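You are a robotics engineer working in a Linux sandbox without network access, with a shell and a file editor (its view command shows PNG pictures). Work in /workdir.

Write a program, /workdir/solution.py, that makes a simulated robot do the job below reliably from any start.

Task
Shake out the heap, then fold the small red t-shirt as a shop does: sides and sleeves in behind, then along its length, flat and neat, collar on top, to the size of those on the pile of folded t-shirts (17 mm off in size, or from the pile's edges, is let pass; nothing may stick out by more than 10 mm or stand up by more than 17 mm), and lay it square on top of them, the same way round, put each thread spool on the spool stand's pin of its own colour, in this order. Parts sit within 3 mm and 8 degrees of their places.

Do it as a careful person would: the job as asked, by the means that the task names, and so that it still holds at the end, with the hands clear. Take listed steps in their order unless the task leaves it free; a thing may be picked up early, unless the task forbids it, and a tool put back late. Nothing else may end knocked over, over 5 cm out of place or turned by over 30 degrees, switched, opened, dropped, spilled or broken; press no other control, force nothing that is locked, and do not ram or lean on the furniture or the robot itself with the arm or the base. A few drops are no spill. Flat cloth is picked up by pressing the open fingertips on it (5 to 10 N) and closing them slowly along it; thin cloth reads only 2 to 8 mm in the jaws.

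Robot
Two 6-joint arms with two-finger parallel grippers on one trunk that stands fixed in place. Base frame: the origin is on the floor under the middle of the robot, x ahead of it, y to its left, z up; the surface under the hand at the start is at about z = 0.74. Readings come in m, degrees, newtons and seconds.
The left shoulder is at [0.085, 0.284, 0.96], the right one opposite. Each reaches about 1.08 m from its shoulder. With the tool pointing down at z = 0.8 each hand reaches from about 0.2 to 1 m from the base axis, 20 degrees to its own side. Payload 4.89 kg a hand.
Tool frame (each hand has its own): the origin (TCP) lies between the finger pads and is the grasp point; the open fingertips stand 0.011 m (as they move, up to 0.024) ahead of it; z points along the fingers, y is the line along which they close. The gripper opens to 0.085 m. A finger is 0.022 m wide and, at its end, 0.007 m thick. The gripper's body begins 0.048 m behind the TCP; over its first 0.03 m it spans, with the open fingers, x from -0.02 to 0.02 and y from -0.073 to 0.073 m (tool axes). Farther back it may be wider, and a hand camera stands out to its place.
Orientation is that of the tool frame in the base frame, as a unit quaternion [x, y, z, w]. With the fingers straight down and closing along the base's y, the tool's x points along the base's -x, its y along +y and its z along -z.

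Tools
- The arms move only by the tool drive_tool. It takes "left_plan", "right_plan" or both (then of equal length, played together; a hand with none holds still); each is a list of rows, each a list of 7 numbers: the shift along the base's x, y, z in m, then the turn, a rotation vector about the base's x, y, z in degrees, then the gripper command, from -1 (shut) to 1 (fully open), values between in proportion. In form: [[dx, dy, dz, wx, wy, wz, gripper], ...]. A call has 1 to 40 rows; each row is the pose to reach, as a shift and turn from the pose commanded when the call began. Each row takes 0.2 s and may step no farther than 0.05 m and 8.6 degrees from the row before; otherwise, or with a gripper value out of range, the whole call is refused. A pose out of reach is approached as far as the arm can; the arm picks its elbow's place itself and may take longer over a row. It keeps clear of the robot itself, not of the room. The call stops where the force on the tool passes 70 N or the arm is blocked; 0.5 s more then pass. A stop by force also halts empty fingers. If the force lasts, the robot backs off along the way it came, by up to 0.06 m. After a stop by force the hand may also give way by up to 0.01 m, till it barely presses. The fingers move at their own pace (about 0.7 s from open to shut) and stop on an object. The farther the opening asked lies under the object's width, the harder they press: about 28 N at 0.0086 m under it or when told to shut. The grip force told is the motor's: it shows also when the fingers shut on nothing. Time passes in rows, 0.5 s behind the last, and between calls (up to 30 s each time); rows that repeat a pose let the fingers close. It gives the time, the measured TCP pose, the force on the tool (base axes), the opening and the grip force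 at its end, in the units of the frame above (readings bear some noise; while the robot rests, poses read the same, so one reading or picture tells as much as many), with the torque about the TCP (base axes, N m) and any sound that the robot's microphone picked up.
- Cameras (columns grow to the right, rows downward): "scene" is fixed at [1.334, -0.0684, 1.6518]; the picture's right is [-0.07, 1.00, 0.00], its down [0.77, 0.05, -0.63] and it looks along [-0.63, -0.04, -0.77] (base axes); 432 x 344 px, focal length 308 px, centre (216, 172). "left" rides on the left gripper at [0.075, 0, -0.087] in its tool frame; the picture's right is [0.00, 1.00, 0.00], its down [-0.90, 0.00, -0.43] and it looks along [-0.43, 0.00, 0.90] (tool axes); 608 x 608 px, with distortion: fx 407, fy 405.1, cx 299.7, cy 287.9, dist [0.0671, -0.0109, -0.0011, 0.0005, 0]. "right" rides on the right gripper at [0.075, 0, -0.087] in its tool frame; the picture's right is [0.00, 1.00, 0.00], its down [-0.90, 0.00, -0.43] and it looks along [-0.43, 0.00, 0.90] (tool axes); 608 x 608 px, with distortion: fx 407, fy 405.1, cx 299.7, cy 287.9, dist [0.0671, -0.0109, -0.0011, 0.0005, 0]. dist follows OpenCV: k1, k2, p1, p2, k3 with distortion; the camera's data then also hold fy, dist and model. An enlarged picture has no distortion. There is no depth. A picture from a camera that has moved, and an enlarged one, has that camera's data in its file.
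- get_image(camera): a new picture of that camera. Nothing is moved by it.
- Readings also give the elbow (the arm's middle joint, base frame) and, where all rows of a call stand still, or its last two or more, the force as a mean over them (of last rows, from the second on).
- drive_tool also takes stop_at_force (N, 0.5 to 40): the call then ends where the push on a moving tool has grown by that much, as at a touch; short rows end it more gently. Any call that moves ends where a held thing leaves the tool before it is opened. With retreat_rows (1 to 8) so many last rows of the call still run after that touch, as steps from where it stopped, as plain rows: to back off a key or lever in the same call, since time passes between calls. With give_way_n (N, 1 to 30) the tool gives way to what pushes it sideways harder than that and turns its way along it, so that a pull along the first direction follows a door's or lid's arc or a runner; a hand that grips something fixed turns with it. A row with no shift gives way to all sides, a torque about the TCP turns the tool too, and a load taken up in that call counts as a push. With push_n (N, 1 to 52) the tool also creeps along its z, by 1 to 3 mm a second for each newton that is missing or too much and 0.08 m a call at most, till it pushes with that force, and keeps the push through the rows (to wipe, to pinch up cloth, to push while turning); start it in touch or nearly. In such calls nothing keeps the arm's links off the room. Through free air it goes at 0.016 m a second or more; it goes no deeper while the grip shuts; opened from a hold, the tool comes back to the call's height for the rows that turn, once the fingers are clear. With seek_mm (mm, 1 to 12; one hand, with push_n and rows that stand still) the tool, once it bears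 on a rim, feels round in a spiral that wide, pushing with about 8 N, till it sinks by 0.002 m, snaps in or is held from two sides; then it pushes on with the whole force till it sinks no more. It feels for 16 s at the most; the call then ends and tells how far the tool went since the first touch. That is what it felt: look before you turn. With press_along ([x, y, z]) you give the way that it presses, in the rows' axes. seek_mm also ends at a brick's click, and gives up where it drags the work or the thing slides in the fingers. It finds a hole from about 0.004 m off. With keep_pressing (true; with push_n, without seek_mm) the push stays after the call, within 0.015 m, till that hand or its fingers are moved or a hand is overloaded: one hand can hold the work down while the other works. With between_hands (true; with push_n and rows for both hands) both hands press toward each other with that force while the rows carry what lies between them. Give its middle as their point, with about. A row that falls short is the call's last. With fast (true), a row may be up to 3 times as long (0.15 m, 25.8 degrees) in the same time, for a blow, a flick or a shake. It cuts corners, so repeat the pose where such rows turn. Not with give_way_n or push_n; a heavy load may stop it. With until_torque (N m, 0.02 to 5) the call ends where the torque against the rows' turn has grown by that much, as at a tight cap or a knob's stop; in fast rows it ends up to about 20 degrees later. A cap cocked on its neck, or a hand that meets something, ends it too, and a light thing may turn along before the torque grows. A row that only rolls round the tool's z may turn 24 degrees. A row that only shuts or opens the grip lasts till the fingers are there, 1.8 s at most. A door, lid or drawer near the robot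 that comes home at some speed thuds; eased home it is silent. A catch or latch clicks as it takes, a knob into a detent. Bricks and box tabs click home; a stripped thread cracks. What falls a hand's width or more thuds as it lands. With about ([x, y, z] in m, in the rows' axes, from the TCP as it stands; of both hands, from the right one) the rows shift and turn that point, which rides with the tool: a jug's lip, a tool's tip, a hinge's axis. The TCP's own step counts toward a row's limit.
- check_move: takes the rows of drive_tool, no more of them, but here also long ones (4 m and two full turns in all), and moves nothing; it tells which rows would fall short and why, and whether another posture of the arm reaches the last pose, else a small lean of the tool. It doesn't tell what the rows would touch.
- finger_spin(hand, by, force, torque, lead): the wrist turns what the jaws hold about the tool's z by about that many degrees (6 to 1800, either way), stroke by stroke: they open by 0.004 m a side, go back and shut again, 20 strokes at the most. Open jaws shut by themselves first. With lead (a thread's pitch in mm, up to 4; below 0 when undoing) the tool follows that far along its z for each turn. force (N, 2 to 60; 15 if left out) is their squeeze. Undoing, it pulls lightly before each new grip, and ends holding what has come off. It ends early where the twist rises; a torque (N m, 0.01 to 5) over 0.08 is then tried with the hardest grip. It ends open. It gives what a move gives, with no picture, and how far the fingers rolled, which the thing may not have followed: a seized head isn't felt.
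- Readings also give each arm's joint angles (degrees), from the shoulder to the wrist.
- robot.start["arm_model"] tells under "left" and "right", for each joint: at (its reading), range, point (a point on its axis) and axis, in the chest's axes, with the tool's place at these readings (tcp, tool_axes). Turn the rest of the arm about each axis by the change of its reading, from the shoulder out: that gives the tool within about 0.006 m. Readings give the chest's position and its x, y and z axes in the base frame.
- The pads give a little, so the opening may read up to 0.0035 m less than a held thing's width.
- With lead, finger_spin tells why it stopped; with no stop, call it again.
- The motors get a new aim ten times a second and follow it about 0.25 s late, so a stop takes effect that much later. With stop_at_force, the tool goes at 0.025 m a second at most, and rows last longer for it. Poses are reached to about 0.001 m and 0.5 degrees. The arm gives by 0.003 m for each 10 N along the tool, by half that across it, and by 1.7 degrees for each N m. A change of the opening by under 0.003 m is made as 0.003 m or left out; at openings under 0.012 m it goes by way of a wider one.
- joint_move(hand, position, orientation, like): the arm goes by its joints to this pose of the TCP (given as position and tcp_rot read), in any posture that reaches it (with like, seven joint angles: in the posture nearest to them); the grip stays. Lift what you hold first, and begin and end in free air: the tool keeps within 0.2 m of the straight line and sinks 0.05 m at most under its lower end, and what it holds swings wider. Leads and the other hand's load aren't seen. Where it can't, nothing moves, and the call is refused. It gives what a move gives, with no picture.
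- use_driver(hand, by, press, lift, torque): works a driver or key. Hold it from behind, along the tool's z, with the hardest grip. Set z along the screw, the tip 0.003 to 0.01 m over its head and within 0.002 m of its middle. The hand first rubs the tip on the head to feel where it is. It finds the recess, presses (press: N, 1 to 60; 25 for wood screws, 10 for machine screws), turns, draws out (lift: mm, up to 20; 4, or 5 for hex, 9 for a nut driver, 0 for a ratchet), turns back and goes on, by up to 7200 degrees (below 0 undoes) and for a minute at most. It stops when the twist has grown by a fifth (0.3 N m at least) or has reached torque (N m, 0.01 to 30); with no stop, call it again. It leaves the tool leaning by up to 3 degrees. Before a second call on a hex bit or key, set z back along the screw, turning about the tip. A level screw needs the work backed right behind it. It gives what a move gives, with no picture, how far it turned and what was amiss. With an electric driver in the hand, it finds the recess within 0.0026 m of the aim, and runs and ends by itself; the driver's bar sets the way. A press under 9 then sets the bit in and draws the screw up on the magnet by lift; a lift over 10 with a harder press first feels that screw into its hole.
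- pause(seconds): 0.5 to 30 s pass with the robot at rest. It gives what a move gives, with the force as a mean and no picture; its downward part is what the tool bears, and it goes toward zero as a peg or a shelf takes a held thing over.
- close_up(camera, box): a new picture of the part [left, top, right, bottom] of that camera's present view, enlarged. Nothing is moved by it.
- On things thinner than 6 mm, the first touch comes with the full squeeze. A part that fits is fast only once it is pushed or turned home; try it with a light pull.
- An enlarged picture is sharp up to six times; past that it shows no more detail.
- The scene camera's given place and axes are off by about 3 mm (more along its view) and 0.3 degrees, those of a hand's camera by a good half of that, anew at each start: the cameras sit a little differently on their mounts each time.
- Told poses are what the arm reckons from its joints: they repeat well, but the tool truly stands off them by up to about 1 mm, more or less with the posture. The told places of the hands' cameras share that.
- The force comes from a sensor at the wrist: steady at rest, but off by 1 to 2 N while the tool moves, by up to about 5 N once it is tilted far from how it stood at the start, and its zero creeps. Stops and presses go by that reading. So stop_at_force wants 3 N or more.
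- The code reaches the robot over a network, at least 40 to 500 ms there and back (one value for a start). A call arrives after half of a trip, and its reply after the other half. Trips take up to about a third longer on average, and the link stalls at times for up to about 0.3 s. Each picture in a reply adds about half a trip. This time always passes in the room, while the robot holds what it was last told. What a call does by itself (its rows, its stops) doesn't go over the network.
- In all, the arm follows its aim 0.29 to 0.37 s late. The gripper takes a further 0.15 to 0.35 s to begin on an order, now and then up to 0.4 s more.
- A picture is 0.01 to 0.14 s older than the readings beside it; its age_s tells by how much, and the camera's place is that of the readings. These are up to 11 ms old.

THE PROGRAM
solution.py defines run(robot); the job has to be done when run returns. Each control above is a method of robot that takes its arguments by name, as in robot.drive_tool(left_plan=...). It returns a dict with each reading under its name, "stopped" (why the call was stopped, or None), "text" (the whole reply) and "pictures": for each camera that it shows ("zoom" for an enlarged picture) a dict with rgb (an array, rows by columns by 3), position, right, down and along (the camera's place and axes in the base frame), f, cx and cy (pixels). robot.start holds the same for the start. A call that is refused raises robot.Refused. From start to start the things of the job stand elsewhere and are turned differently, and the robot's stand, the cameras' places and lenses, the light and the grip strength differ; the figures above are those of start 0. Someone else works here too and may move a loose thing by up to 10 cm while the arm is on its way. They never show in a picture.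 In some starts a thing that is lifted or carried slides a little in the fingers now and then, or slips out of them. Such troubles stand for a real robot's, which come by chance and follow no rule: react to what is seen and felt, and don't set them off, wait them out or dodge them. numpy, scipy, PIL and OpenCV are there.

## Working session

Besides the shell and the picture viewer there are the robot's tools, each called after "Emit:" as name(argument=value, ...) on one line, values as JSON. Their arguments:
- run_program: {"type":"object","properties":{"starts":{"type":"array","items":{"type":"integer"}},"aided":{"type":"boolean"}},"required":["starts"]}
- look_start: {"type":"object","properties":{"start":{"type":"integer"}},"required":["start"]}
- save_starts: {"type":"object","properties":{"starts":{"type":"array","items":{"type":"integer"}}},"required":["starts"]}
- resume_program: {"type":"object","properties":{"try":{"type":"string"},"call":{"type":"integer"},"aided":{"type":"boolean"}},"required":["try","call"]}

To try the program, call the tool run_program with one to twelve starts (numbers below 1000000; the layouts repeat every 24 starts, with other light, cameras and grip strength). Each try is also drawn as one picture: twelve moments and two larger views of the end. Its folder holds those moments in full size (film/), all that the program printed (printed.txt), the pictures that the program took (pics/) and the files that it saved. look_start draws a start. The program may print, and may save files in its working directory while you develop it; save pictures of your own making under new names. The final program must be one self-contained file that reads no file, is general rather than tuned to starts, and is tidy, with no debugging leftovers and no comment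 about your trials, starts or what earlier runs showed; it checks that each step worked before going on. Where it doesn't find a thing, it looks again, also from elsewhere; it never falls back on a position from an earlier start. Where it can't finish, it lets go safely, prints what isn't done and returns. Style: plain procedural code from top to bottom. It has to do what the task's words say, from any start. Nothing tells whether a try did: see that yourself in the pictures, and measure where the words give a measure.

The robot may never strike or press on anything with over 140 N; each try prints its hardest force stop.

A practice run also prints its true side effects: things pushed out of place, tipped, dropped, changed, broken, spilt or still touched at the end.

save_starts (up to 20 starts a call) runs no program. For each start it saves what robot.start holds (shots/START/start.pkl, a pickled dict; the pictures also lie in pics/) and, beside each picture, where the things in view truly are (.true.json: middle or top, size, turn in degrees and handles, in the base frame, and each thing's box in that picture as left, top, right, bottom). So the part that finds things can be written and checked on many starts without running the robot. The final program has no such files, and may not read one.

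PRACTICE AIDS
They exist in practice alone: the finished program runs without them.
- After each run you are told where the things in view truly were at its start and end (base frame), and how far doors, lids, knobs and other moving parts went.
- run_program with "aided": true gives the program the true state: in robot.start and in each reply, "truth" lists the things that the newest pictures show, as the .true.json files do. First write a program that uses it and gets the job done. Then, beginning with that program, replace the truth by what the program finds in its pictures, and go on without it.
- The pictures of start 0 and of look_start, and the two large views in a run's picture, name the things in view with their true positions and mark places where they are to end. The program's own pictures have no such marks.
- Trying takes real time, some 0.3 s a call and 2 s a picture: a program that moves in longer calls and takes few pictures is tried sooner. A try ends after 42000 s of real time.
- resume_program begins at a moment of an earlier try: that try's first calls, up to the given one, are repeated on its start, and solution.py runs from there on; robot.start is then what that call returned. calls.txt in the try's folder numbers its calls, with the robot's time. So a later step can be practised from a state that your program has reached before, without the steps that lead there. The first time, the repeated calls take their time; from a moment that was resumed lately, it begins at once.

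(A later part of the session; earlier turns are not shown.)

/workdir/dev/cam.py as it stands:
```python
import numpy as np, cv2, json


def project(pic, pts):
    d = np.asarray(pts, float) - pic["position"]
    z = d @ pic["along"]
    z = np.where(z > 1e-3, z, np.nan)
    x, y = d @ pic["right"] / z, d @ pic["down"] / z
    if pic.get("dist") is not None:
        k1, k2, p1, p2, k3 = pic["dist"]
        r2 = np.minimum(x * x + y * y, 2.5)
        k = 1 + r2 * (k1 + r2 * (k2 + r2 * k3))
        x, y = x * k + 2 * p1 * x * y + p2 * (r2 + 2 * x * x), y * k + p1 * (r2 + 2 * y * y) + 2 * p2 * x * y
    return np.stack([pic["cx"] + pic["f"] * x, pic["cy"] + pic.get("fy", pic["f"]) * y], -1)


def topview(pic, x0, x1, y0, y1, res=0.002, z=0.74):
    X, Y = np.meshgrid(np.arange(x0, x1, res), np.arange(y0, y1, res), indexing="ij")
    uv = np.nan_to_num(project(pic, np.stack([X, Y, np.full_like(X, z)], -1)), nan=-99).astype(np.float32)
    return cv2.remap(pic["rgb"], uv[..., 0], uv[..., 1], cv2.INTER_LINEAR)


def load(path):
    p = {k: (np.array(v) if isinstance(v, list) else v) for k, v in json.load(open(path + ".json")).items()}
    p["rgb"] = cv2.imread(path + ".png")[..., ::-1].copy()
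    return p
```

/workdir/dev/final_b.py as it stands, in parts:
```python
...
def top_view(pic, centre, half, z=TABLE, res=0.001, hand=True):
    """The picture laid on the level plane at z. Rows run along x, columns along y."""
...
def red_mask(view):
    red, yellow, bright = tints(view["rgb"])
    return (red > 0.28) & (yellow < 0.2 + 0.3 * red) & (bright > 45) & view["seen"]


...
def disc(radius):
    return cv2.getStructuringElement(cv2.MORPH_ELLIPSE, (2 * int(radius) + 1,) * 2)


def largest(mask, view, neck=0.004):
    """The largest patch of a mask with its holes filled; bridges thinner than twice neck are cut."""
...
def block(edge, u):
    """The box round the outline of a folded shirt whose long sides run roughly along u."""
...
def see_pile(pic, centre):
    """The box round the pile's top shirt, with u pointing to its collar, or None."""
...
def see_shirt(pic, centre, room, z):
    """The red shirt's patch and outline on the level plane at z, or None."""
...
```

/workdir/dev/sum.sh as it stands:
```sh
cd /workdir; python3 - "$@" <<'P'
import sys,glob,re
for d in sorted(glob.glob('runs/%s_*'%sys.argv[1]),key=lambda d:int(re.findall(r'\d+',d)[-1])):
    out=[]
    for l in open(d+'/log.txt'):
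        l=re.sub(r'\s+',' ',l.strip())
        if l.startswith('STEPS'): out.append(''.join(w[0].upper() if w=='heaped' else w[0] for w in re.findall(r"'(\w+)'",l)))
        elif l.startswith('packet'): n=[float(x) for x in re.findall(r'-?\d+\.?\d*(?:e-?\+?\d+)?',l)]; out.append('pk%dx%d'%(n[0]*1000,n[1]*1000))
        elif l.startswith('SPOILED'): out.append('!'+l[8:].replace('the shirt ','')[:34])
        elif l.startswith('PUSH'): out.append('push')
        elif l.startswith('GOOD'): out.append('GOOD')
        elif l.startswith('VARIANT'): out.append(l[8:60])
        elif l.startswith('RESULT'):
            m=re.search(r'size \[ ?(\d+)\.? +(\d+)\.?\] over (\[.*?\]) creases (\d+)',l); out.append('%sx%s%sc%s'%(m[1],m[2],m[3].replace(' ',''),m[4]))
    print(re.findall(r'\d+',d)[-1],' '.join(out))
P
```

Emit:
run_program(starts=[119,104,110,116,113,111,123,121], aided=true)

```text
start 119: the program ran to its end; ended at 341 s after 131 calls; force stops 0; side effects: none; picture: runs/029_start119/film.png
truly, at the start (base frame, m): small red t-shirt middle [0.815, -0.32, 0.772], its own corners (two of the hem, then the upper outer ends) [[0.736, -0.323, 0.741], [0.809, -0.316, 0.741], [0.862, -0.42, 0.741], [0.762, -0.242, 0.741]], the middle of its top edge [0.899, -0.344, 0.745], 21% lying open; red thread spool middle [0.342, 0.384, 0.767], turned 179.0 degrees; orange thread spool middle [0.432, 0.261, 0.758], turned -168.0 degrees; yellow thread spool middle [0.423, 0.446, 0.767], turned 90.0 degrees; green thread spool middle [0.362, 0.31, 0.767], turned 7.0 degrees; blue thread spool middle [0.346, 0.446, 0.767], turned 119.0 degrees; purple thread spool middle [0.501, 0.451, 0.767], turned -118.0 degrees; black thread spool middle [0.413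, 0.359, 0.767], turned -105.0 degrees; spool stand middle [0.597, 0.39, 0.77], turned -90.0 degrees; grey sewing board middle [0.505, 0.39, 0.744], turned -90.0 degrees; folded t-shirt middle [0.51, -0.337, 0.771], turned -107.0 degrees; folded t-shirt middle [0.52, -0.336, 0.75], turned -109.0 degrees
truly, at the end (base frame, m): small red t-shirt middle [0.5, -0.332, 0.793], its own corners (two of the hem, then the upper outer ends) [[0.598, -0.353, 0.789], [0.594, -0.366, 0.791], [0.533, -0.282, 0.796], [0.519, -0.371, 0.795]], the middle of its top edge [0.6, -0.379, 0.788], 27% lying open; red thread spool middle [0.342, 0.384, 0.767], turned 179.0 degrees; orange thread spool middle [0.432, 0.261, 0.758], turned -168.0 degrees; yellow thread spool middle [0.423, 0.446, 0.767], turned 90.0 degrees; green thread spool middle [0.362, 0.31, 0.767], turned 7.0 degrees; blue thread spool middle [0.346, 0.446, 0.767], turned 119.0 degrees; purple thread spool middle [0.501, 0.451, 0.767], turned -118.0 degrees; black thread spool middle [0.413, 0.359, 0.767], turned -105.0 degrees; grey sewing board middle [0.505, 0.39, 0.744], turned -90.0 degrees; spool stand middle [0.597, 0.39, 0.77], turned -90.0 degrees; folded t-shirt middle [0.51, -0.337, 0.771], turned -107.0 degrees; folded t-shirt middle [0.52, -0.336, 0.75], turned -109.0 degrees
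Done.

start 104: the program ran to its end; ended at 350 s after 128 calls; force stops 0; side effects: none; picture: runs/029_start104/film.png
truly, at the start (base frame, m): small red t-shirt middle [1.026, -0.41, 0.772], its own corners (two of the hem, then the upper outer ends) [[0.951, -0.437, 0.741], [1.019, -0.409, 0.741], [1.101, -0.491, 0.741], [0.952, -0.351, 0.741]], the middle of its top edge [1.113, -0.409, 0.745], 20% lying open; red thread spool middle [0.546, 0.28, 0.767], turned 31.0 degrees; orange thread spool middle [0.682, 0.164, 0.758], turned -25.0 degrees; yellow thread spool middle [0.632, 0.368, 0.767], turned -9.0 degrees; green thread spool middle [0.541, 0.213, 0.767], turned 66.0 degrees; blue thread spool middle [0.564, 0.333, 0.767], turned 93.0 degrees; purple thread spool middle [0.677, 0.346, 0.767], turned 90.0 degrees; black thread spool middle [0.622, 0.269, 0.767], turned 128.0 degrees; grey sewing board middle [0.705, 0.29, 0.744], turned -90.0 degrees; spool stand middle [0.797, 0.29, 0.77], turned -90.0 degrees; folded t-shirt middle [0.666, -0.422, 0.771], turned -107.0 degrees; folded t-shirt middle [0.675, -0.421, 0.75], turned -109.0 degrees
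truly, at the end (base frame, m): small red t-shirt middle [0.653, -0.419, 0.793], its own corners (two of the hem, then the upper outer ends) [[0.773, -0.441, 0.795], [0.744, -0.409, 0.79], [0.699, -0.371, 0.794], [0.667, -0.465, 0.802]], the middle of its top edge [0.738, -0.46, 0.797], 26% lying open; red thread spool middle [0.546, 0.28, 0.767], turned 31.0 degrees; orange thread spool middle [0.682, 0.164, 0.758], turned -25.0 degrees; yellow thread spool middle [0.632, 0.368, 0.767], turned -9.0 degrees; green thread spool middle [0.541, 0.213, 0.767], turned 66.0 degrees; blue thread spool middle [0.564, 0.333, 0.767], turned 93.0 degrees; purple thread spool middle [0.677, 0.346, 0.767], turned 90.0 degrees; black thread spool middle [0.622, 0.269, 0.767], turned 128.0 degrees; folded t-shirt middle [0.666, -0.422, 0.771], turned -107.0 degrees; grey sewing board middle [0.705, 0.29, 0.744], turned -90.0 degrees; folded t-shirt middle [0.675, -0.421, 0.75], turned -109.0 degrees
Not done: the red shirt folded on the pile, the spools on their pins (the shirt does not lie smoothly).

start 110: the program ran to its end; ended at 343 s after 128 calls; force stops 0; side effects: none; picture: runs/029_start110/film.png
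truly, at the start (base frame, m): small red t-shirt middle [0.919, -0.44, 0.772], its own corners (two of the hem, then the upper outer ends) [[0.841, -0.427, 0.741], [0.913, -0.435, 0.741], [0.946, -0.547, 0.741], [0.882, -0.353, 0.741]], the middle of its top edge [0.996, -0.48, 0.745], 20% lying open; red thread spool middle [0.468, 0.29, 0.767], turned 90.0 degrees; orange thread spool middle [0.639, 0.177, 0.758], turned -144.0 degrees; yellow thread spool middle [0.514, 0.373, 0.767], turned -163.0 degrees; green thread spool middle [0.476, 0.175, 0.752], turned 2.0 degrees; blue thread spool middle [0.465, 0.372, 0.767], turned -82.0 degrees; purple thread spool middle [0.577, 0.346, 0.767], turned 90.0 degrees; black thread spool middle [0.523, 0.29, 0.767], turned 90.0 degrees; grey sewing board middle [0.605, 0.29, 0.744], turned -90.0 degrees; spool stand middle [0.697, 0.29, 0.77], turned -90.0 degrees; folded t-shirt middle [0.546, -0.468, 0.771], turned -83.0 degrees; folded t-shirt middle [0.557, -0.458, 0.75], turned -85.0 degrees
truly, at the end (base frame, m): small red t-shirt middle [0.533, -0.465, 0.794], its own corners (two of the hem, then the upper outer ends) [[0.667, -0.406, 0.771], [0.621, -0.43, 0.8], [0.569, -0.409, 0.796], [0.569, -0.514, 0.794]], the middle of its top edge [0.635, -0.494, 0.799], 26% lying open; red thread spool middle [0.468, 0.29, 0.767], turned 90.0 degrees; orange thread spool middle [0.639, 0.177, 0.758], turned -144.0 degrees; yellow thread spool middle [0.514, 0.373, 0.767], turned -163.0 degrees; green thread spool middle [0.476, 0.175, 0.752], turned 2.0 degrees; blue thread spool middle [0.465, 0.372, 0.767], turned -82.0 degrees; purple thread spool middle [0.577, 0.346, 0.767], turned 90.0 degrees; black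 thread spool middle [0.523, 0.29, 0.767], turned 90.0 degrees; folded t-shirt middle [0.546, -0.468, 0.771], turned -83.0 degrees; grey sewing board middle [0.605, 0.29, 0.744], turned -90.0 degrees; folded t-shirt middle [0.557, -0.458, 0.75], turned -85.0 degrees; spool stand middle [0.697, 0.29, 0.77], turned -90.0 degrees
Not done: the red shirt folded on the pile, the spools on their pins (the shirt lies off the pile's edges).

start 116: the program ran to its end; ended at 358 s after 128 calls; force stops 0; side effects: none; picture: runs/029_start116/film.png
truly, at the start (base frame, m): small red t-shirt middle [0.741, -0.751, 0.772], its own corners (two of the hem, then the upper outer ends) [[0.667, -0.779, 0.741], [0.734, -0.75, 0.741], [0.818, -0.831, 0.741], [0.666, -0.694, 0.741]], the middle of its top edge [0.828, -0.748, 0.745], 21% lying open; red thread spool middle [0.318, 0.04, 0.767], turned 90.0 degrees; orange thread spool middle [0.506, -0.071, 0.758], turned -130.0 degrees; yellow thread spool middle [0.373, 0.096, 0.767], turned 90.0 degrees; green thread spool middle [0.291, -0.012, 0.767], turned 158.0 degrees; blue thread spool middle [0.311, 0.109, 0.767], turned -151.0 degrees; purple thread spool middle [0.427, 0.096, 0.767], turned 90.0 degrees; black thread spool middle [0.407, 0.048, 0.767], turned -8.0 degrees; spool stand middle [0.547, 0.04, 0.77], turned -90.0 degrees; grey sewing board middle [0.455, 0.04, 0.744], turned -90.0 degrees; folded t-shirt middle [0.39, -0.686, 0.771], turned -76.0 degrees
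truly, at the end (base frame, m): small red t-shirt middle [0.414, -0.672, 0.791], its own corners (two of the hem, then the upper outer ends) [[0.521, -0.628, 0.771], [0.509, -0.728, 0.774], [0.508, -0.672, 0.783], [0.461, -0.536, 0.748]], the middle of its top edge [0.496, -0.658, 0.793], 29% lying open; red thread spool middle [0.318, 0.04, 0.767], turned 90.0 degrees; orange thread spool middle [0.506, -0.071, 0.758], turned -130.0 degrees; yellow thread spool middle [0.373, 0.096, 0.767], turned 90.0 degrees; green thread spool middle [0.291, -0.012, 0.767], turned 158.0 degrees; blue thread spool middle [0.311, 0.109, 0.767], turned -151.0 degrees; purple thread spool middle [0.427, 0.096, 0.767], turned 90.0 degrees; black thread spool middle [0.407, 0.048, 0.767], turned -8.0 degrees; folded t-shirt middle [0.39, -0.686, 0.771], turned -76.0 degrees; folded t-shirt middle [0.4, -0.673, 0.75], turned -79.0 degrees; grey sewing board middle [0.455, 0.04, 0.744], turned -90.0 degrees; spool stand middle [0.547, 0.04, 0.77], turned -90.0 degrees
Not done: the red shirt folded on the pile, the spools on their pins (the shirt does not lie smoothly).

start 113: the program ran to its end; ended at 388 s after 137 calls; force stops 0; side effects: none; picture: runs/029_start113/film.png
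truly, at the start (base frame, m): small red t-shirt middle [0.778, -0.371, 0.772], its own corners (two of the hem, then the upper outer ends) [[0.7, -0.387, 0.741], [0.77, -0.369, 0.741], [0.841, -0.462, 0.741], [0.712, -0.303, 0.741]], the middle of its top edge [0.864, -0.382, 0.745], 20% lying open; red thread spool middle [0.368, 0.39, 0.767], turned 90.0 degrees; orange thread spool middle [0.558, 0.269, 0.758], turned -118.0 degrees; yellow thread spool middle [0.412, 0.463, 0.767], turned -152.0 degrees; green thread spool middle [0.327, 0.311, 0.758], turned 102.0 degrees; blue thread spool middle [0.368, 0.446, 0.767], turned 90.0 degrees; purple thread spool middle [0.477, 0.446, 0.767], turned 90.0 degrees; black thread spool middle [0.432, 0.364, 0.767], turned -131.0 degrees; grey sewing board middle [0.505, 0.39, 0.744], turned -90.0 degrees; spool stand middle [0.597, 0.39, 0.77], turned -90.0 degrees; folded t-shirt middle [0.486, -0.348, 0.771], turned -89.0 degrees; folded t-shirt middle [0.496, -0.344, 0.75], turned -91.0 degrees
truly, at the end (base frame, m): small red t-shirt middle [0.486, -0.349, 0.794], its own corners (two of the hem, then the upper outer ends) [[0.57, -0.321, 0.786], [0.589, -0.388, 0.785], [0.553, -0.312, 0.791], [0.54, -0.394, 0.802]], the middle of its top edge [0.588, -0.348, 0.783], 26% lying open; red thread spool middle [0.368, 0.39, 0.767], turned 90.0 degrees; orange thread spool middle [0.558, 0.269, 0.758], turned -118.0 degrees; yellow thread spool middle [0.412, 0.463, 0.767], turned -152.0 degrees; green thread spool middle [0.327, 0.311, 0.758], turned 102.0 degrees; blue thread spool middle [0.368, 0.446, 0.767], turned 90.0 degrees; purple thread spool middle [0.477, 0.446, 0.767], turned 90.0 degrees; black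 thread spool middle [0.432, 0.364, 0.767], turned -131.0 degrees; grey sewing board middle [0.505, 0.39, 0.744], turned -90.0 degrees; folded t-shirt middle [0.481, -0.344, 0.771], turned -88.0 degrees; spool stand middle [0.597, 0.39, 0.77], turned -90.0 degrees; folded t-shirt middle [0.496, -0.344, 0.75], turned -91.0 degrees
Not done: the red shirt folded on the pile, the spools on their pins (the shirt lies off the pile's edges).

start 111: the program ran to its end; ended at 376 s after 132 calls; force stops 0; side effects: none; picture: runs/029_start111/film.png
truly, at the start (base frame, m): small red t-shirt middle [1.02, -0.431, 0.772], its own corners (two of the hem, then the upper outer ends) [[0.941, -0.419, 0.741], [1.014, -0.427, 0.741], [1.048, -0.538, 0.741], [0.982, -0.345, 0.741]], the middle of its top edge [1.097, -0.471, 0.745], 21% lying open; red thread spool middle [0.526, 0.217, 0.758], turned 36.0 degrees; orange thread spool middle [0.721, 0.171, 0.758], turned 58.0 degrees; yellow thread spool middle [0.623, 0.346, 0.767], turned 90.0 degrees; green thread spool middle [0.587, 0.221, 0.767], turned 129.0 degrees; blue thread spool middle [0.509, 0.399, 0.752], turned -128.0 degrees; purple thread spool middle [0.677, 0.346, 0.767], turned 90.0 degrees; black thread spool middle [0.623, 0.29, 0.767], turned 90.0 degrees; grey sewing board middle [0.705, 0.29, 0.744], turned -90.0 degrees; spool stand middle [0.797, 0.29, 0.77], turned -90.0 degrees; folded t-shirt middle [0.689, -0.467, 0.771], turned -113.0 degrees
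truly, at the end (base frame, m): small red t-shirt middle [0.682, -0.464, 0.794], its own corners (two of the hem, then the upper outer ends) [[0.789, -0.477, 0.787], [0.759, -0.507, 0.787], [0.745, -0.453, 0.791], [0.707, -0.533, 0.802]], the middle of its top edge [0.79, -0.497, 0.789], 27% lying open; red thread spool middle [0.526, 0.217, 0.758], turned 36.0 degrees; orange thread spool middle [0.721, 0.171, 0.758], turned 58.0 degrees; yellow thread spool middle [0.623, 0.346, 0.767], turned 90.0 degrees; green thread spool middle [0.587, 0.221, 0.767], turned 129.0 degrees; blue thread spool middle [0.509, 0.399, 0.752], turned -128.0 degrees; purple thread spool middle [0.677, 0.346, 0.767], turned 90.0 degrees; black thread spool middle [0.623, 0.29, 0.767], turned 90.0 degrees; grey sewing board middle [0.705, 0.29, 0.744], turned -90.0 degrees; folded t-shirt middle [0.683, -0.459, 0.771], turned -111.0 degrees; folded t-shirt middle [0.698, -0.462, 0.75], turned -115.0 degrees
Done.

start 123: the program ran to its end; ended at 415 s after 157 calls; force stops 0; side effects: none; picture: runs/029_start123/film.png
truly, at the start (base frame, m): small red t-shirt middle [1.033, -0.452, 0.772], its own corners (two of the hem, then the upper outer ends) [[0.956, -0.433, 0.741], [1.027, -0.447, 0.741], [1.051, -0.561, 0.741], [1.003, -0.362, 0.741]], the middle of its top edge [1.106, -0.498, 0.745], 20% lying open; red thread spool middle [0.618, 0.34, 0.767], turned 90.0 degrees; orange thread spool middle [0.7, 0.211, 0.758], turned -24.0 degrees; yellow thread spool middle [0.687, 0.417, 0.767], turned -72.0 degrees; green thread spool middle [0.578, 0.25, 0.758], turned -122.0 degrees; blue thread spool middle [0.618, 0.396, 0.767], turned 90.0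 degrees; purple thread spool middle [0.727, 0.396, 0.767], turned 90.0 degrees; black thread spool middle [0.673, 0.34, 0.767], turned 90.0 degrees; grey sewing board middle [0.755, 0.34, 0.744], turned -90.0 degrees
truly, at the end (base frame, m): small red t-shirt middle [0.758, -0.404, 0.793], its own corners (two of the hem, then the upper outer ends) [[0.865, -0.375, 0.788], [0.875, -0.399, 0.789], [0.774, -0.344, 0.79], [0.776, -0.429, 0.795]], the middle of its top edge [0.863, -0.388, 0.792], 26% lying open; red thread spool middle [0.618, 0.34, 0.767], turned 90.0 degrees; orange thread spool middle [0.7, 0.211, 0.758], turned -24.0 degrees; yellow thread spool middle [0.687, 0.417, 0.767], turned -72.0 degrees; green thread spool middle [0.578, 0.25, 0.758], turned -122.0 degrees; blue thread spool middle [0.618, 0.396, 0.767], turned 90.0 degrees; purple thread spool middle [0.727, 0.396, 0.767], turned 90.0 degrees; black thread spool middle [0.673, 0.34, 0.767], turned 90.0 degrees; grey sewing board middle [0.755, 0.34, 0.744], turned -90.0 degrees
Done.

start 121: the program ran to its end; ended at 343 s after 124 calls; force stops 0; side effects: none; picture: runs/029_start121/film.png
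truly, at the start (base frame, m): small red t-shirt middle [0.898, -0.492, 0.772], its own corners (two of the hem, then the upper outer ends) [[0.82, -0.473, 0.741], [0.892, -0.487, 0.741], [0.916, -0.601, 0.741], [0.867, -0.402, 0.741]], the middle of its top edge [0.971, -0.538, 0.745], 21% lying open; red thread spool middle [0.468, 0.19, 0.767], turned 90.0 degrees; orange thread spool middle [0.621, 0.071, 0.758], turned -118.0 degrees; yellow thread spool middle [0.495, 0.262, 0.767], turned -133.0 degrees; green thread spool middle [0.449, 0.131, 0.767], turned 104.0 degrees; blue thread spool middle [0.445, 0.26, 0.767], turned -49.0 degrees; purple thread spool middle [0.577, 0.246, 0.767], turned 90.0 degrees; black thread spool middle [0.512, 0.16, 0.767], turned 68.0 degrees; folded t-shirt middle [0.537, -0.536, 0.771], turned -103.0 degrees; spool stand middle [0.697, 0.19, 0.77], turned -90.0 degrees; folded t-shirt middle [0.547, -0.537, 0.75], turned -105.0 degrees; grey sewing board middle [0.605, 0.19, 0.744], turned -90.0 degrees
truly, at the end (base frame, m): small red t-shirt middle [0.533, -0.533, 0.794], its own corners (two of the hem, then the upper outer ends) [[0.643, -0.529, 0.786], [0.643, -0.591, 0.79], [0.606, -0.507, 0.795], [0.557, -0.593, 0.8]], the middle of its top edge [0.634, -0.553, 0.79], 26% lying open; red thread spool middle [0.468, 0.19, 0.767], turned 90.0 degrees; orange thread spool middle [0.621, 0.071, 0.758], turned -118.0 degrees; yellow thread spool middle [0.495, 0.262, 0.767], turned -133.0 degrees; green thread spool middle [0.449, 0.131, 0.767], turned 104.0 degrees; blue thread spool middle [0.445, 0.26, 0.767], turned -49.0 degrees; purple thread spool middle [0.577, 0.246, 0.767], turned 90.0 degrees; black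 thread spool middle [0.512, 0.16, 0.767], turned 68.0 degrees; folded t-shirt middle [0.537, -0.536, 0.771], turned -103.0 degrees; grey sewing board middle [0.605, 0.19, 0.744], turned -90.0 degrees; folded t-shirt middle [0.547, -0.537, 0.75], turned -105.0 degrees; spool stand middle [0.697, 0.19, 0.77], turned -90.0 degrees
Done.
```

```bash
cd /workdir; sh dev/sum.sh 029; for d in runs/029_*; do echo $d $(grep RESULT $d/log.txt | sed 's/.*off \(\[[^]]*\]\).*/\1/' | tr -s ' ' | tr '\n' ' ') $(grep BARE $d/log.txt | cut -d' ' -f2 | tr '\n' ' '); done; python3 - <<'P'
import cv2,glob,numpy as np
cols=[]
for d in sorted(glob.glob('runs/029_*')):
    fs=sorted(glob.glob(d+'/k_s*stack.png'))[:3]
    ims=[cv2.resize(cv2.imread(f),(200,200),interpolation=cv2.INTER_AREA) for f in fs]
    cv2.putText(ims[0],d[-3:],(3,15),0,0.5,(0,255,255),1)
    cols.append(np.vstack(ims))
cv2.imwrite('view/m.png',np.hstack(cols))
P
```

```text
104 Hdhlf pk225x174 215x183[7,-9,3,-1]c0 227x185[8,5,-10,25]c138 224x191[2,4,0,11]c269 222x193[2,1,3,11]c3 !does not lie smoothly
110 Hdhlf pk230x180 229x209[3,-2,14,13]c64 248x191[21,11,-2,17]c40 243x191[15,14,0,18]c104 239x193[14,13,4,20]c56 !lies off the pile's edges
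111 Hdhlf pk216x179 232x178[5,10,-2,3]c0 231x181[9,6,-3,6]c0 230x180[11,5,-5,7]c0 232x188[13,2,-1,11]c0 push 226x188[2,8,0,10]c0 push 226x188[1,9,6,5]c0
113 Hdhlf pk217x184 231x176[4,8,-5,-4]c0 233x187[9,4,4,1]c3 231x192[13,-2,0,10]c205 233x196[13,1,0,13]c70 push 233x196[13,1,3,10]c51 push 229x197[6,5,3,11]c68 !lies off the pile's edges
116 Hdhlf pk223x184 229x197[18,4,3,4]c519 242x168[30,0,-3,-1]c273 253x210[35,-7,21,0]c770 265x226[34,-7,36,4]c568 !does not lie smoothly
119 Hdhlff pk218x175 223x173[1,14,-3,8]c149 221x181[1,3,0,4]c0 226x188[3,5,5,6]c12 226x189[2,6,3,9]c3
121 Hdhlf pk221x184 229x181[16,-1,5,-8]c0 230x189[12,2,4,4]c7 227x189[8,0,2,7]c48 224x195[8,1,7,8]c17
123 Hdhhlhlf pk222x173 224x170[0,7,-5,-3]c12 220x175[4,2,2,-4]c0 222x180[3,4,1,0]c11 220x181[1,5,4,0]c13
runs/029_start104 [10.5 -1.1 2.9] [ -3.3 -10.2 -11.6] [-1.3 -5.5 -0.4] [ 0.2 -3.9 -0.3] 0.0 0.0 0.0 0.0
runs/029_start110 [ 1.8 -5.2 4.2] [ 4.7 -10.2 -1.8] [ 0.7 -9.5 -3.1] [ 0.3 -8.6 -4.8] 0.0 0.0 0.0 0.0
runs/029_start111 [-2. -0.4 -2.3] [ 2.2 -2.8 -1.7] [ 2.1 -3.3 -2.5] [ 6.4 -2.9 -2.1] [-3.2 -3.1 -1.6] [-3.7 1.2 -0.5] 0.0 0.0 0.0 0.0 0.0 0.0
runs/029_start113 [-2.4 -0.6 1.7] [2.2 0.7 0.9] [ 7.4 -5.9 0.5] [ 5.9 -7.6 0.9] [ 5.5 -5.9 1.6] [ 0.2 -6. 1.5] 0.0 0.0 0.0 0.0 0.0 0.0
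runs/029_start116 [ 3.4 5.8 -6.9] [14.1 -7.1 10.3] [29.2 -8.9 21.7] [37.4 -3.8 30.9] 0.0 0.000891 0.0008889999999999999 0.000864
runs/029_start119 [-6.7 -5.8 -5.6] [-2.7 -4.4 3. ] [-1.8 -2.3 1.8] [-2. -3.7 1.2] 0.0 0.0 0.0 0.0
runs/029_start121 [8.5 2.4 3.7] [ 5.4 -1.4 1.3] [ 3.9 -2.7 -0.1] [ 3.8 -2.1 1.5] 0.0 0.0 0.0 0.0
runs/029_start123 [-3.4 -0.8 -0.2] [1.1 2.7 1.2] [-0.4 0.2 0.4] [-2.1 0.7 1.3] 0.0 0.0 0.0 0.0
```

View /workdir/view/m.png

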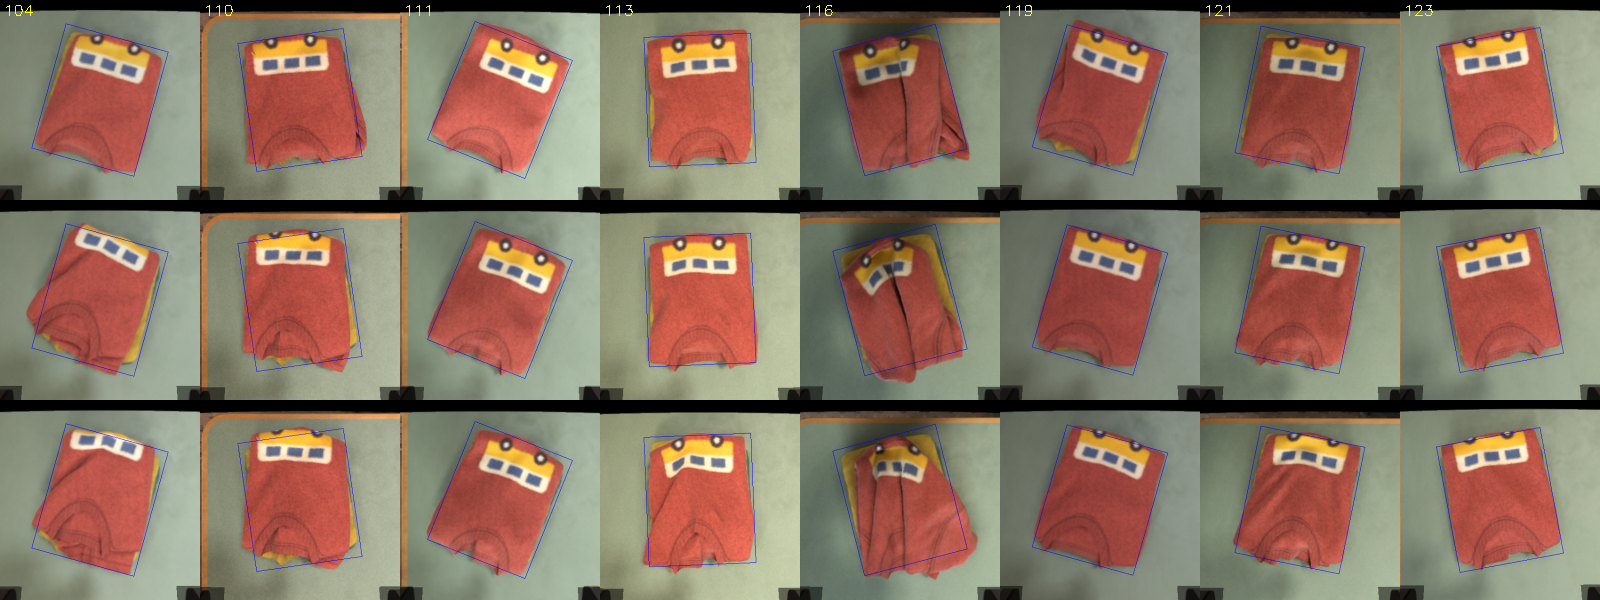

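```bash
cd /workdir && ls runs/029_start116/*.png | sed 's/.*k_//' | tr '\n' ' '; python3 - <<'P'
import cv2,glob,numpy as np
cols=[]
for d in sorted(glob.glob('runs/029_*')):
    pk=sorted(glob.glob(d+'/k_*packet*.png')+glob.glob(d+'/k_*length*.png'))
    fs=pk[-1:]+sorted(glob.glob(d+'/k_s*hanging.png'))[:2]
    ims=[]
    for f in fs:
        im=cv2.imread(f); h,w=im.shape[:2]
        if h==w: im=im[h//4:-h//4,w//4:-w//4]
        ims.append(cv2.resize(im,(220,220 if h==w else 180),interpolation=cv2.INTER_AREA))
    cv2.putText(ims[0],d[-3:],(3,15),0,0.5,(0,255,255),1)
    cols.append(np.vstack(ims))
cv2.imwrite('view/m.png',np.hstack(cols))
P
for s in 116 110 119 111; do echo == $s; grep -B12 -m1 RESULT runs/029_start$s/log.txt | cut -c1-210 | grep -v close_up; done
```

```text
runs/029_start116/film.png 7spots-1.png 7spots1.png 8one.png Astrip.png Zlast.png s01dragged.png s02shake.png s03hung.png s04hem.png s05laid.png s06freed.png s07packet.png s08hanging.png s09stack.png s10hanging.png s11stack.png s12hanging.png s13stack.png s14stack.png == 116
   TRUTH own [[0.333, -0.223, 0.742], [0.355, -0.262, 0.744], [0.431, -0.182, 0.751], [0.433, -0.27, 0.749]] neck [0.349, -0.234, 0.742] open 0.26 top 0.777 corners [[0.328, -0.164, 0.76], [0.357, -0.322, 0.749
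#90 drive_tool t=247.5 real=4 rows=13 r[0.5398, -0.2273, 0.8508] w=0.0551 F=[-1.1, -0.1, 0.7] 
#91 drive_tool t=249.4 real=28 rows=5 r[0.5403, -0.2274, 0.7713] w=0.0551 F=[-0.5, 0.0, 0.7] 
#92 drive_tool t=250.8 real=50 rows=2 r[0.5423, -0.2272, 0.7761] w=0.0043 F=[-1.2, 0.2, 0.3] 
held {'right': (0.0043, 0.3)}
#93 drive_tool t=256.0 real=192 rows=21 r[0.558, -0.6383, 1.065] w=0.0043 F=[0.4, 0.8, 0.0] 
#95 drive_tool t=260.0 real=127 rows=13 r[0.2849, -0.7138, 0.8234] w=0.0040 F=[3.0, 2.0, 0.7] 
#96 drive_tool t=262.2 real=61 rows=4 r[0.2367, -0.7261, 0.9035] w=0.0300 F=[2.4, 1.3, -0.1] 
#97 drive_tool t=266.3 real=4 rows=15 l[0.4503, 0.25, 1.0498] w=0.0851 F=[-0.5, -0.1, 0.3] r[0.442, -0.6872, 1.0784] w=0.0851 F=[-0.7, -0.2, 0.1] 
#98 get_image t=None real=1 {'camera': 'right'}
   TRUTH own [[0.486, -0.575, 0.787], [0.46, -0.679, 0.79], [0.41, -0.622, 0.798], [0.448, -0.707, 0.806]] neck [0.49, -0.667, 0.783] open 0.26 top 0.837 corners [[0.294, -0.619, 0.801], [0.304, -0.787, 0.795],
RESULT off [ 3.4  5.8 -6.9] size [229. 197.] over [18, 4, 3, 4] creases 519 print 0.0058
== 110
   TRUTH own [[0.395, 0.024, 0.742], [0.413, -0.005, 0.742], [0.504, 0.049, 0.754], [0.513, -0.057, 0.747]] neck [0.429, -0.02, 0.742] open 0.25 top 0.779 corners [[0.401, 0.057, 0.763], [0.435, -0.099, 0.746],
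#90 drive_tool t=233.9 real=4 rows=12 r[0.6141, -0.0059, 0.8516] w=0.0545 F=[-0.2, 0.0, 1.1] 
#91 drive_tool t=235.8 real=20 rows=5 r[0.6135, -0.0056, 0.7712] w=0.0545 F=[-0.7, -0.1, 1.1] 
#92 drive_tool t=237.7 real=52 rows=2 r[0.6154, -0.0062, 0.7766] w=0.0052 F=[-1.0, 0.0, 1.6] 
held {'right': (0.0052, 1.6)}
#93 drive_tool t=243.0 real=160 rows=22 r[0.7194, -0.4369, 1.0657] w=0.0052 F=[-0.2, -0.1, -0.4] 
#95 drive_tool t=246.9 real=139 rows=13 r[0.4434, -0.4829, 0.8243] w=0.0052 F=[0.8, 0.1, 0.1] 
#96 drive_tool t=249.2 real=59 rows=4 r[0.3932, -0.4903, 0.9039] w=0.0299 F=[0.3, -0.1, -0.4] 
#97 drive_tool t=253.1 real=4 rows=15 l[0.45, 0.3115, 1.0501] w=0.0853 F=[0.4, 0.4, 0.1] r[0.5985, -0.467, 1.0791] w=0.0853 F=[-0.8, -0.4, -0.3] 
#98 get_image t=None real=1 {'camera': 'right'}
   TRUTH own [[0.641, -0.369, 0.765], [0.616, -0.452, 0.812], [0.575, -0.409, 0.803], [0.581, -0.516, 0.799]] neck [0.64, -0.477, 0.788] open 0.27 top 0.818 corners [[0.441, -0.406, 0.801], [0.45, -0.553, 0.8],
RESULT off [ 1.8 -5.2  4.2] size [229. 209.] over [3, -2, 14, 13] creases 64 print 0.0058
== 119
   TRUTH own [[0.33, 0.121, 0.742], [0.333, 0.098, 0.741], [0.452, 0.165, 0.75], [0.449, 0.083, 0.752]] neck [0.35, 0.1, 0.742] open 0.25 top 0.779 corners [[0.329, 0.178, 0.752], [0.335, 0.037, 0.766], [0.54, 
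#97 drive_tool t=242.8 real=3 rows=13 r[0.5366, 0.1063, 0.8512] w=0.0557 F=[-0.5, -0.8, -0.1] 
#98 drive_tool t=244.7 real=21 rows=5 r[0.5362, 0.1061, 0.7714] w=0.0557 F=[0.1, -0.4, -0.1] 
#99 drive_tool t=247.0 real=85 rows=2 r[0.5377, 0.1064, 0.7766] w=0.0077 F=[-0.2, -0.6, 1.2] 
held {'right': (0.0077, 1.2)}
#100 drive_tool t=252.4 real=160 rows=23 r[0.6809, -0.3796, 1.0653] w=0.0077 F=[-0.7, 0.4, -0.7] 
#102 drive_tool t=256.1 real=115 rows=13 r[0.4096, -0.3061, 0.8246] w=0.0077 F=[-1.5, 0.7, 0.5] 
#103 drive_tool t=258.1 real=55 rows=4 r[0.361, -0.2926, 0.9042] w=0.0305 F=[-1.3, 0.3, 0.2] 
#104 drive_tool t=262.5 real=4 rows=18 l[0.45, 0.4516, 1.0497] w=0.0847 F=[0.5, 1.2, -0.3] r[0.5622, -0.3357, 1.079] w=0.0852 F=[-0.3, -0.5, 0.1] 
#105 get_image t=None real=1 {'camera': 'right'}
   TRUTH own [[0.569, -0.359, 0.79], [0.57, -0.378, 0.788], [0.497, -0.287, 0.8], [0.496, -0.373, 0.798]] neck [0.591, -0.386, 0.783] open 0.25 top 0.836 corners [[0.378, -0.38, 0.808], [0.578, -0.441, 0.783], 
RESULT off [-6.7 -5.8 -5.6] size [223. 173.] over [1, 14, -3, 8] creases 149 print 0.0067
== 111
   TRUTH own [[0.498, 0.025, 0.742], [0.51, 0.01, 0.744], [0.604, 0.043, 0.76], [0.601, -0.046, 0.755]] neck [0.518, 0.019, 0.742] open 0.25 top 0.784 corners [[0.497, 0.079, 0.747], [0.522, -0.071, 0.747], [0.
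#90 drive_tool t=252.1 real=4 rows=13 r[0.7083, 0.0134, 0.8518] w=0.0542 F=[0.2, -0.7, 0.6] 
#91 drive_tool t=253.9 real=29 rows=5 r[0.7078, 0.0135, 0.7711] w=0.0542 F=[-0.3, -0.1, 0.2] 
#92 drive_tool t=255.8 real=64 rows=2 r[0.7092, 0.0135, 0.7768] w=0.0059 F=[-0.6, -1.0, 0.0] 
held {'right': (0.0059, 0.0)}
#93 drive_tool t=261.5 real=160 rows=24 r[0.8545, -0.5295, 1.0661] w=0.0049 F=[-0.5, -0.1, -0.9] 
#95 drive_tool t=265.2 real=108 rows=13 r[0.59, -0.4281, 0.8232] w=0.0049 F=[0.7, -0.9, 0.6] 
#96 drive_tool t=267.2 real=68 rows=4 r[0.5429, -0.4097, 0.9035] w=0.0301 F=[0.5, -1.3, -0.7] 
#97 drive_tool t=272.0 real=4 rows=20 l[0.4509, 0.3235, 1.0513] w=0.0851 F=[0.3, 0.7, 1.0] r[0.7421, -0.4668, 1.0794] w=0.0851 F=[-0.8, -0.4, -0.8] 
#98 get_image t=None real=1 {'camera': 'right'}
   TRUTH own [[0.77, -0.485, 0.786], [0.738, -0.513, 0.786], [0.721, -0.45, 0.799], [0.699, -0.535, 0.81]] neck [0.783, -0.504, 0.783] open 0.26 top 0.822 corners [[0.558, -0.503, 0.797], [0.748, -0.583, 0.788]
RESULT off [-2.  -0.4 -2.3] size [232. 178.] over [5, 10, -2, 3] creases 0 print 0.007
```

View /workdir/view/m.png

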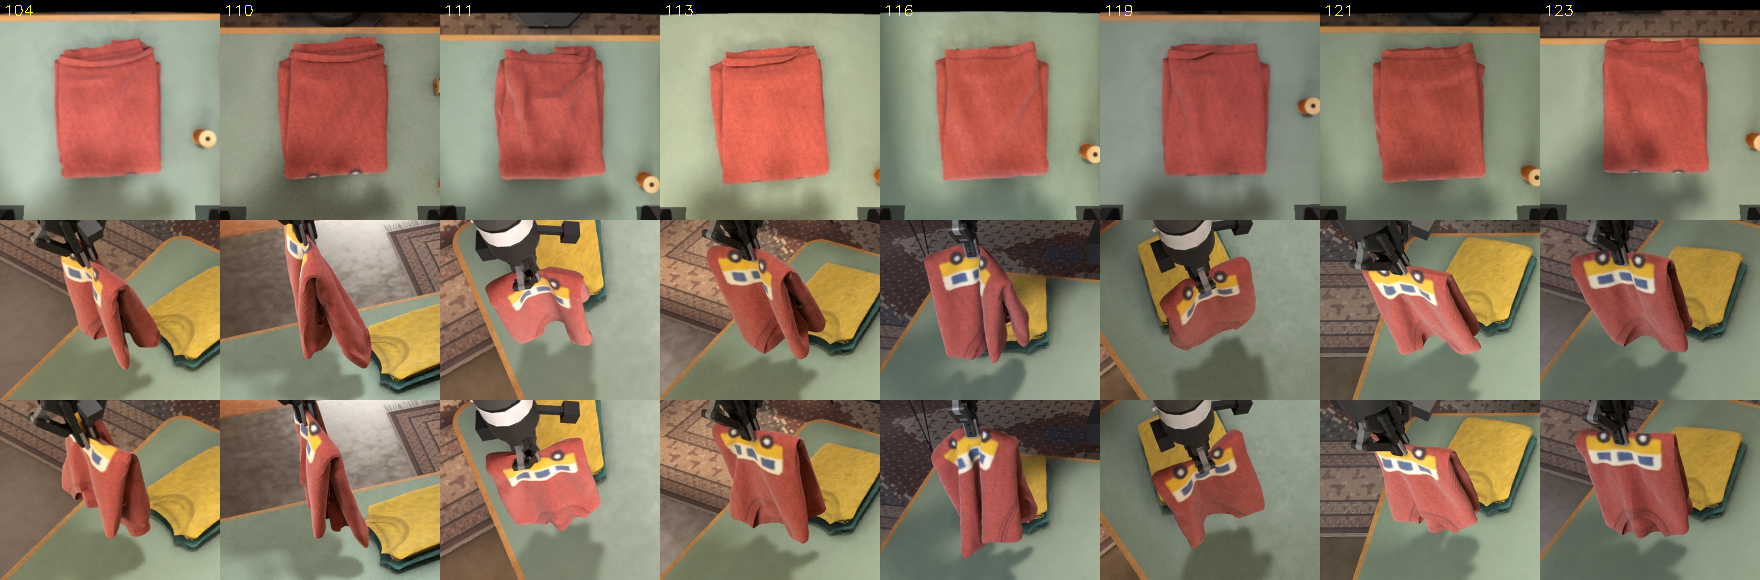

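```bash
cd /workdir && cat > dev/t33.py <<'P'
import sys,glob; sys.path[:0]=['/workdir/dev']; sys.dont_write_bytecode=True
import numpy as np, cv2, final_b as S
from cam import load
fs=[f[:-4] for f in sorted(glob.glob('/workdir/runs/%s/pics/*_right.png'%sys.argv[1]))][int(sys.argv[2]):int(sys.argv[3])]
ims=[];prev=None
for f in fs:
    p=load(f); h=p['position'][2]-0.74
    c=p['position'][:2]+p['along'][:2]/-p['along'][2]*h-[0.21*h-0.03*(h>0.5),0]
    sh=S.see_shirt(p,c,dict(near=0.2,low=[0,-2]),0.743)
    if sh is None: continue
    m=sh['points'].mean(0)
    im=cv2.resize(S.top_view(p,m,0.32,0.745,0.001)['rgb'],(165,165),interpolation=cv2.INTER_AREA); cv2.putText(im,f[-9:-6]+' %.3f'%sh['area'],(3,12),0,0.4,(255,255,0),1)
    if prev is not None and not prev['whole'] and ims and not prev.get('second'): ims.pop(); sh['second']=True
    ims.append(im[...,::-1]); prev=sh
while len(ims)%11: ims.append(ims[0]*0)
cv2.imwrite('/workdir/view/q.png',np.vstack([np.hstack(ims[i:i+11]) for i in range(0,len(ims),11)]))
P
python3 dev/t33.py 028_start104 17 78
```

```text
(no output)
```

View /workdir/view/q.png

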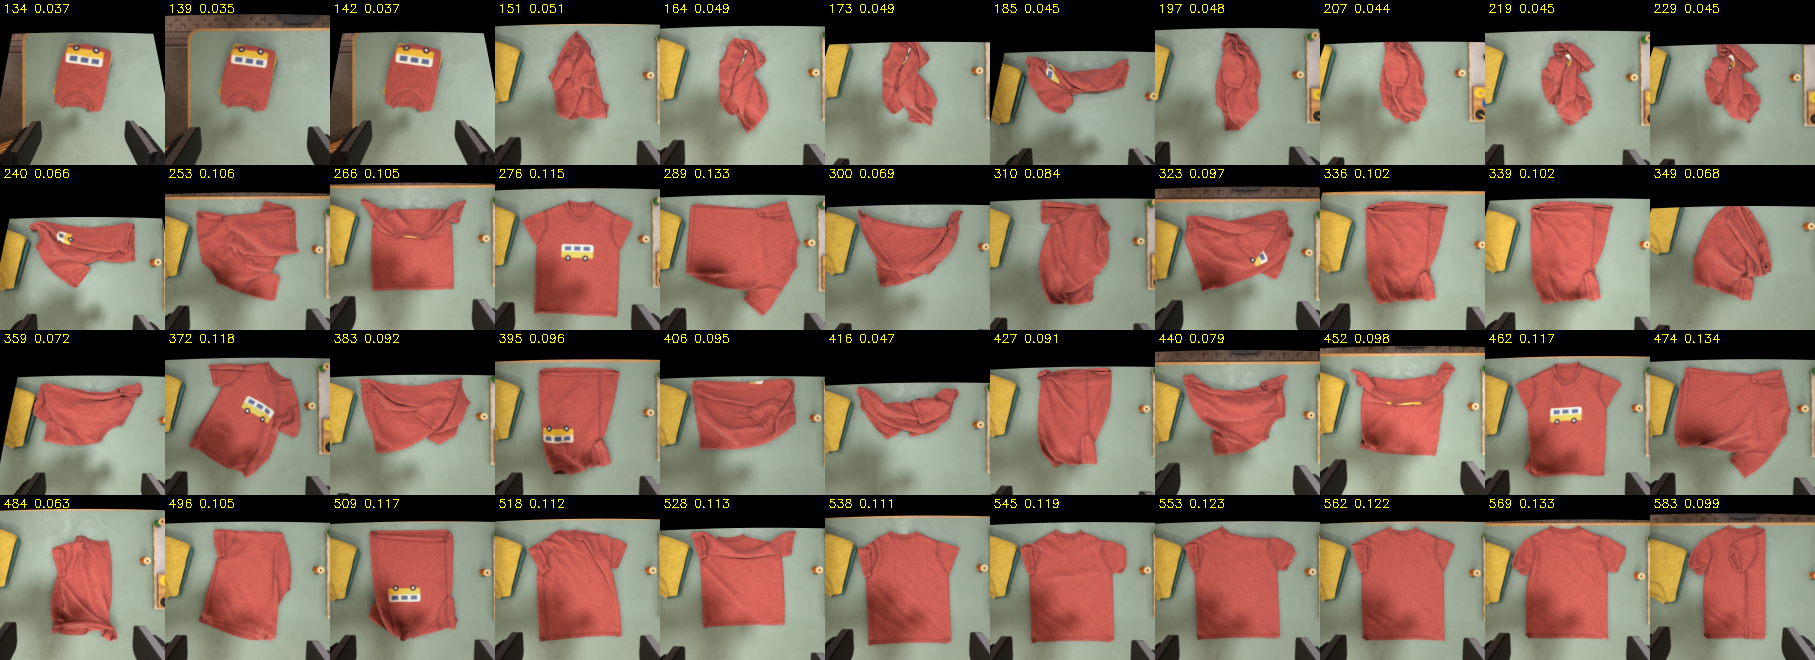

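```bash
cd /workdir && cat > dev/t34.py <<'P'
import sys,glob; sys.path[:0]=['/workdir/dev','/workdir']; sys.dont_write_bytecode=True
import numpy as np, cv2, final_b as S
from cam import load
for run in sys.argv[1:]:
  for d in sorted(glob.glob('/workdir/runs/%s_*'%run)):
    fs=[f[:-4] for f in sorted(glob.glob(d+'/pics/*_right.png'))]
    fs=[f for f in fs if load(f)['position'][2]<1.19]
    last=load(fs[-1]); c=last['position'][:2]+last['along'][:2]/-last['along'][2]*(last['position'][2]-0.79)-[0.09,0]
    room=dict(near=c[0]-0.35,low=[0,-2])
    sh=S.see_shirt(last,c,room,S.PILE+0.014); c=sh['points'].mean(0)
    looks=[]
    for f in fs[::-1]:
        p=load(f)
        if np.linalg.norm(p['position']-last['position'])<0.05:
            pile=S.see_pile(p,c)
            if pile and pile['whole']: break
            looks.append(p)
    out=[]
    for p in (looks[::-1] if run=='029' else looks[:1]):
        sh=S.see_shirt(p,c,room,S.PILE+0.014)
        pr=sh['xy'][S.largest(sh['mask']&~S.red_mask(sh),sh,0.002)]
        if not len(pr): out.append('noprint'); continue
        u,v=pile['u'],pile['v']
        a,b=pr@u,pr@v
        top=pr[a>a.max()-0.03]; b0=(np.ptp(top@v)/2+(top@v).min())
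        a0=a[np.abs(b-b0)<0.01].max()
        A,B=sh['points']@u-a0,sh['points']@v-b0
        f=lambda m:round(A[m].max()*1e3)
        out.append('%d n%d s%d,%d'%(f(A>-1),f(np.abs(B)<0.012),f(B>0.068),f(B<-0.068)))
    print(run,d[-3:],' | '.join(out))
P
python3 dev/t34.py 026 028 029
```

```text
026 112 noprint
026 113 155 n146 s143,149
026 114 160 n146 s151,147
026 115 155 n146 s145,146
026 116 163 n150 s144,157
026 117 noprint
026 118 165 n148 s148,154
026 119 noprint
026 120 155 n143 s145,146
026 121 159 n147 s146,149
026 122 162 n150 s149,154
026 123 noprint
028 101 noprint
028 102 155 n146 s145,147
028 103 159 n147 s145,148
028 104 151 n141 s141,142
028 105 164 n152 s151,153
028 106 noprint
028 107 156 n150 s149,154
028 108 161 n147 s149,149
028 110 noprint
028 111 noprint
028 t76 noprint
028 t85 154 n144 s146,145
029 104 noprint | noprint | noprint | noprint
029 110 noprint | noprint | noprint | noprint
029 111 152 n140 s140,141 | 156 n148 s144,148 | 159 n151 s145,146 | 158 n150 s145,147 | 154 n148 s144,145 | 154 n149 s143,146
029 113 160 n143 s151,146 | noprint | noprint | 169 n149 s150,158 | 170 n151 s150,159 | noprint
029 116 167 n156 s167,141 | noprint | noprint | noprint
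029 119 157 n147 s145,140 | noprint | noprint | noprint
029 121 noprint | noprint | noprint | noprint
029 123 noprint | noprint | noprint | noprint
```

```bash
cd /workdir && python3 - <<'P'
s=open('dev/t34.py').read()
s=s.replace("        pr=sh['xy'][S.largest(sh['mask']&~S.red_mask(sh),sh,0.002)]\n","""        hull=np.zeros(sh['mask'].shape,np.uint8); cv2.fillConvexPoly(hull, cv2.convexHull(cv2.findNonZero(sh["mask"].astype(np.uint8))), 1)
        pr=sh['xy'][S.largest((cv2.erode(hull,S.disc(10))>0)&~S.red_mask(sh),sh,0.002)]
""")
s=s.replace("u,v=pile['u'],pile['v']","bx=S.block(sh['edge'],pile['u']); u,v=bx['u'],bx['v']")
open('dev/t34.py','w').write(s)
P
python3 dev/t34.py 026 028 029 | awk '$1!="029"{printf "%s; ", $0; next}{print ""; printf "%s", $0}' | sed 's/02[68] //g'
```

```text
112 164 n152 s152,149; 113 154 n145 s144,146; 114 159 n146 s150,147; 115 156 n147 s147,145; 116 161 n147 s146,154; 117 161 n146 s150,149; 118 162 n148 s151,153; 119 158 n145 s141,147; 120 155 n143 s145,146; 121 159 n147 s145,150; 122 161 n150 s150,155; 123 174 n163 s169,159; 101 159 n146 s151,148; 102 156 n145 s144,146; 103 159 n147 s145,149; 104 152 n141 s141,142; 105 163 n151 s150,152; 106 157 n147 s145,149; 107 157 n148 s147,152; 108 162 n148 s149,150; 110 162 n151 s152,158; 111 164 n150 s161,147; t76 161 n149 s148,154; t85 154 n144 s146,146; 
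029 104 163 n150 s154,153 | 186 n176 s182,157 | 195 n194 s194,161 | 188 n187 s186,155
029 110 165 n157 s165,150 | 192 n171 s176,156 | 189 n176 s165,156 | 186 n173 s160,157
029 111 152 n138 s140,142 | 158 n147 s143,149 | 158 n152 s145,149 | 160 n150 s144,147 | 154 n148 s143,146 | 154 n149 s142,146
029 113 158 n143 s149,146 | 166 n152 s162,154 | 175 n167 s159,161 | 169 n149 s151,158 | 168 n149 s151,158 | 165 n152 s152,158Traceback (most recent call last):
  File "/workdir/dev/t34.py", line 30, in <module>
    out.append('%d n%d s%d,%d'%(f(A>-1),f(np.abs(B)<0.012),f(B>0.068),f(B<-0.068)))
                                                           ~^^^^^^^^^
  File "/workdir/dev/t34.py", line 29, in <lambda>
    f=lambda m:round(A[m].max()*1e3)
                     ~~~~~~~~^^
    return umr_maximum(a, axis, None, out, keepdims, initial, where)
ValueError: zero-size array to reduction operation maximum which has no identity
```

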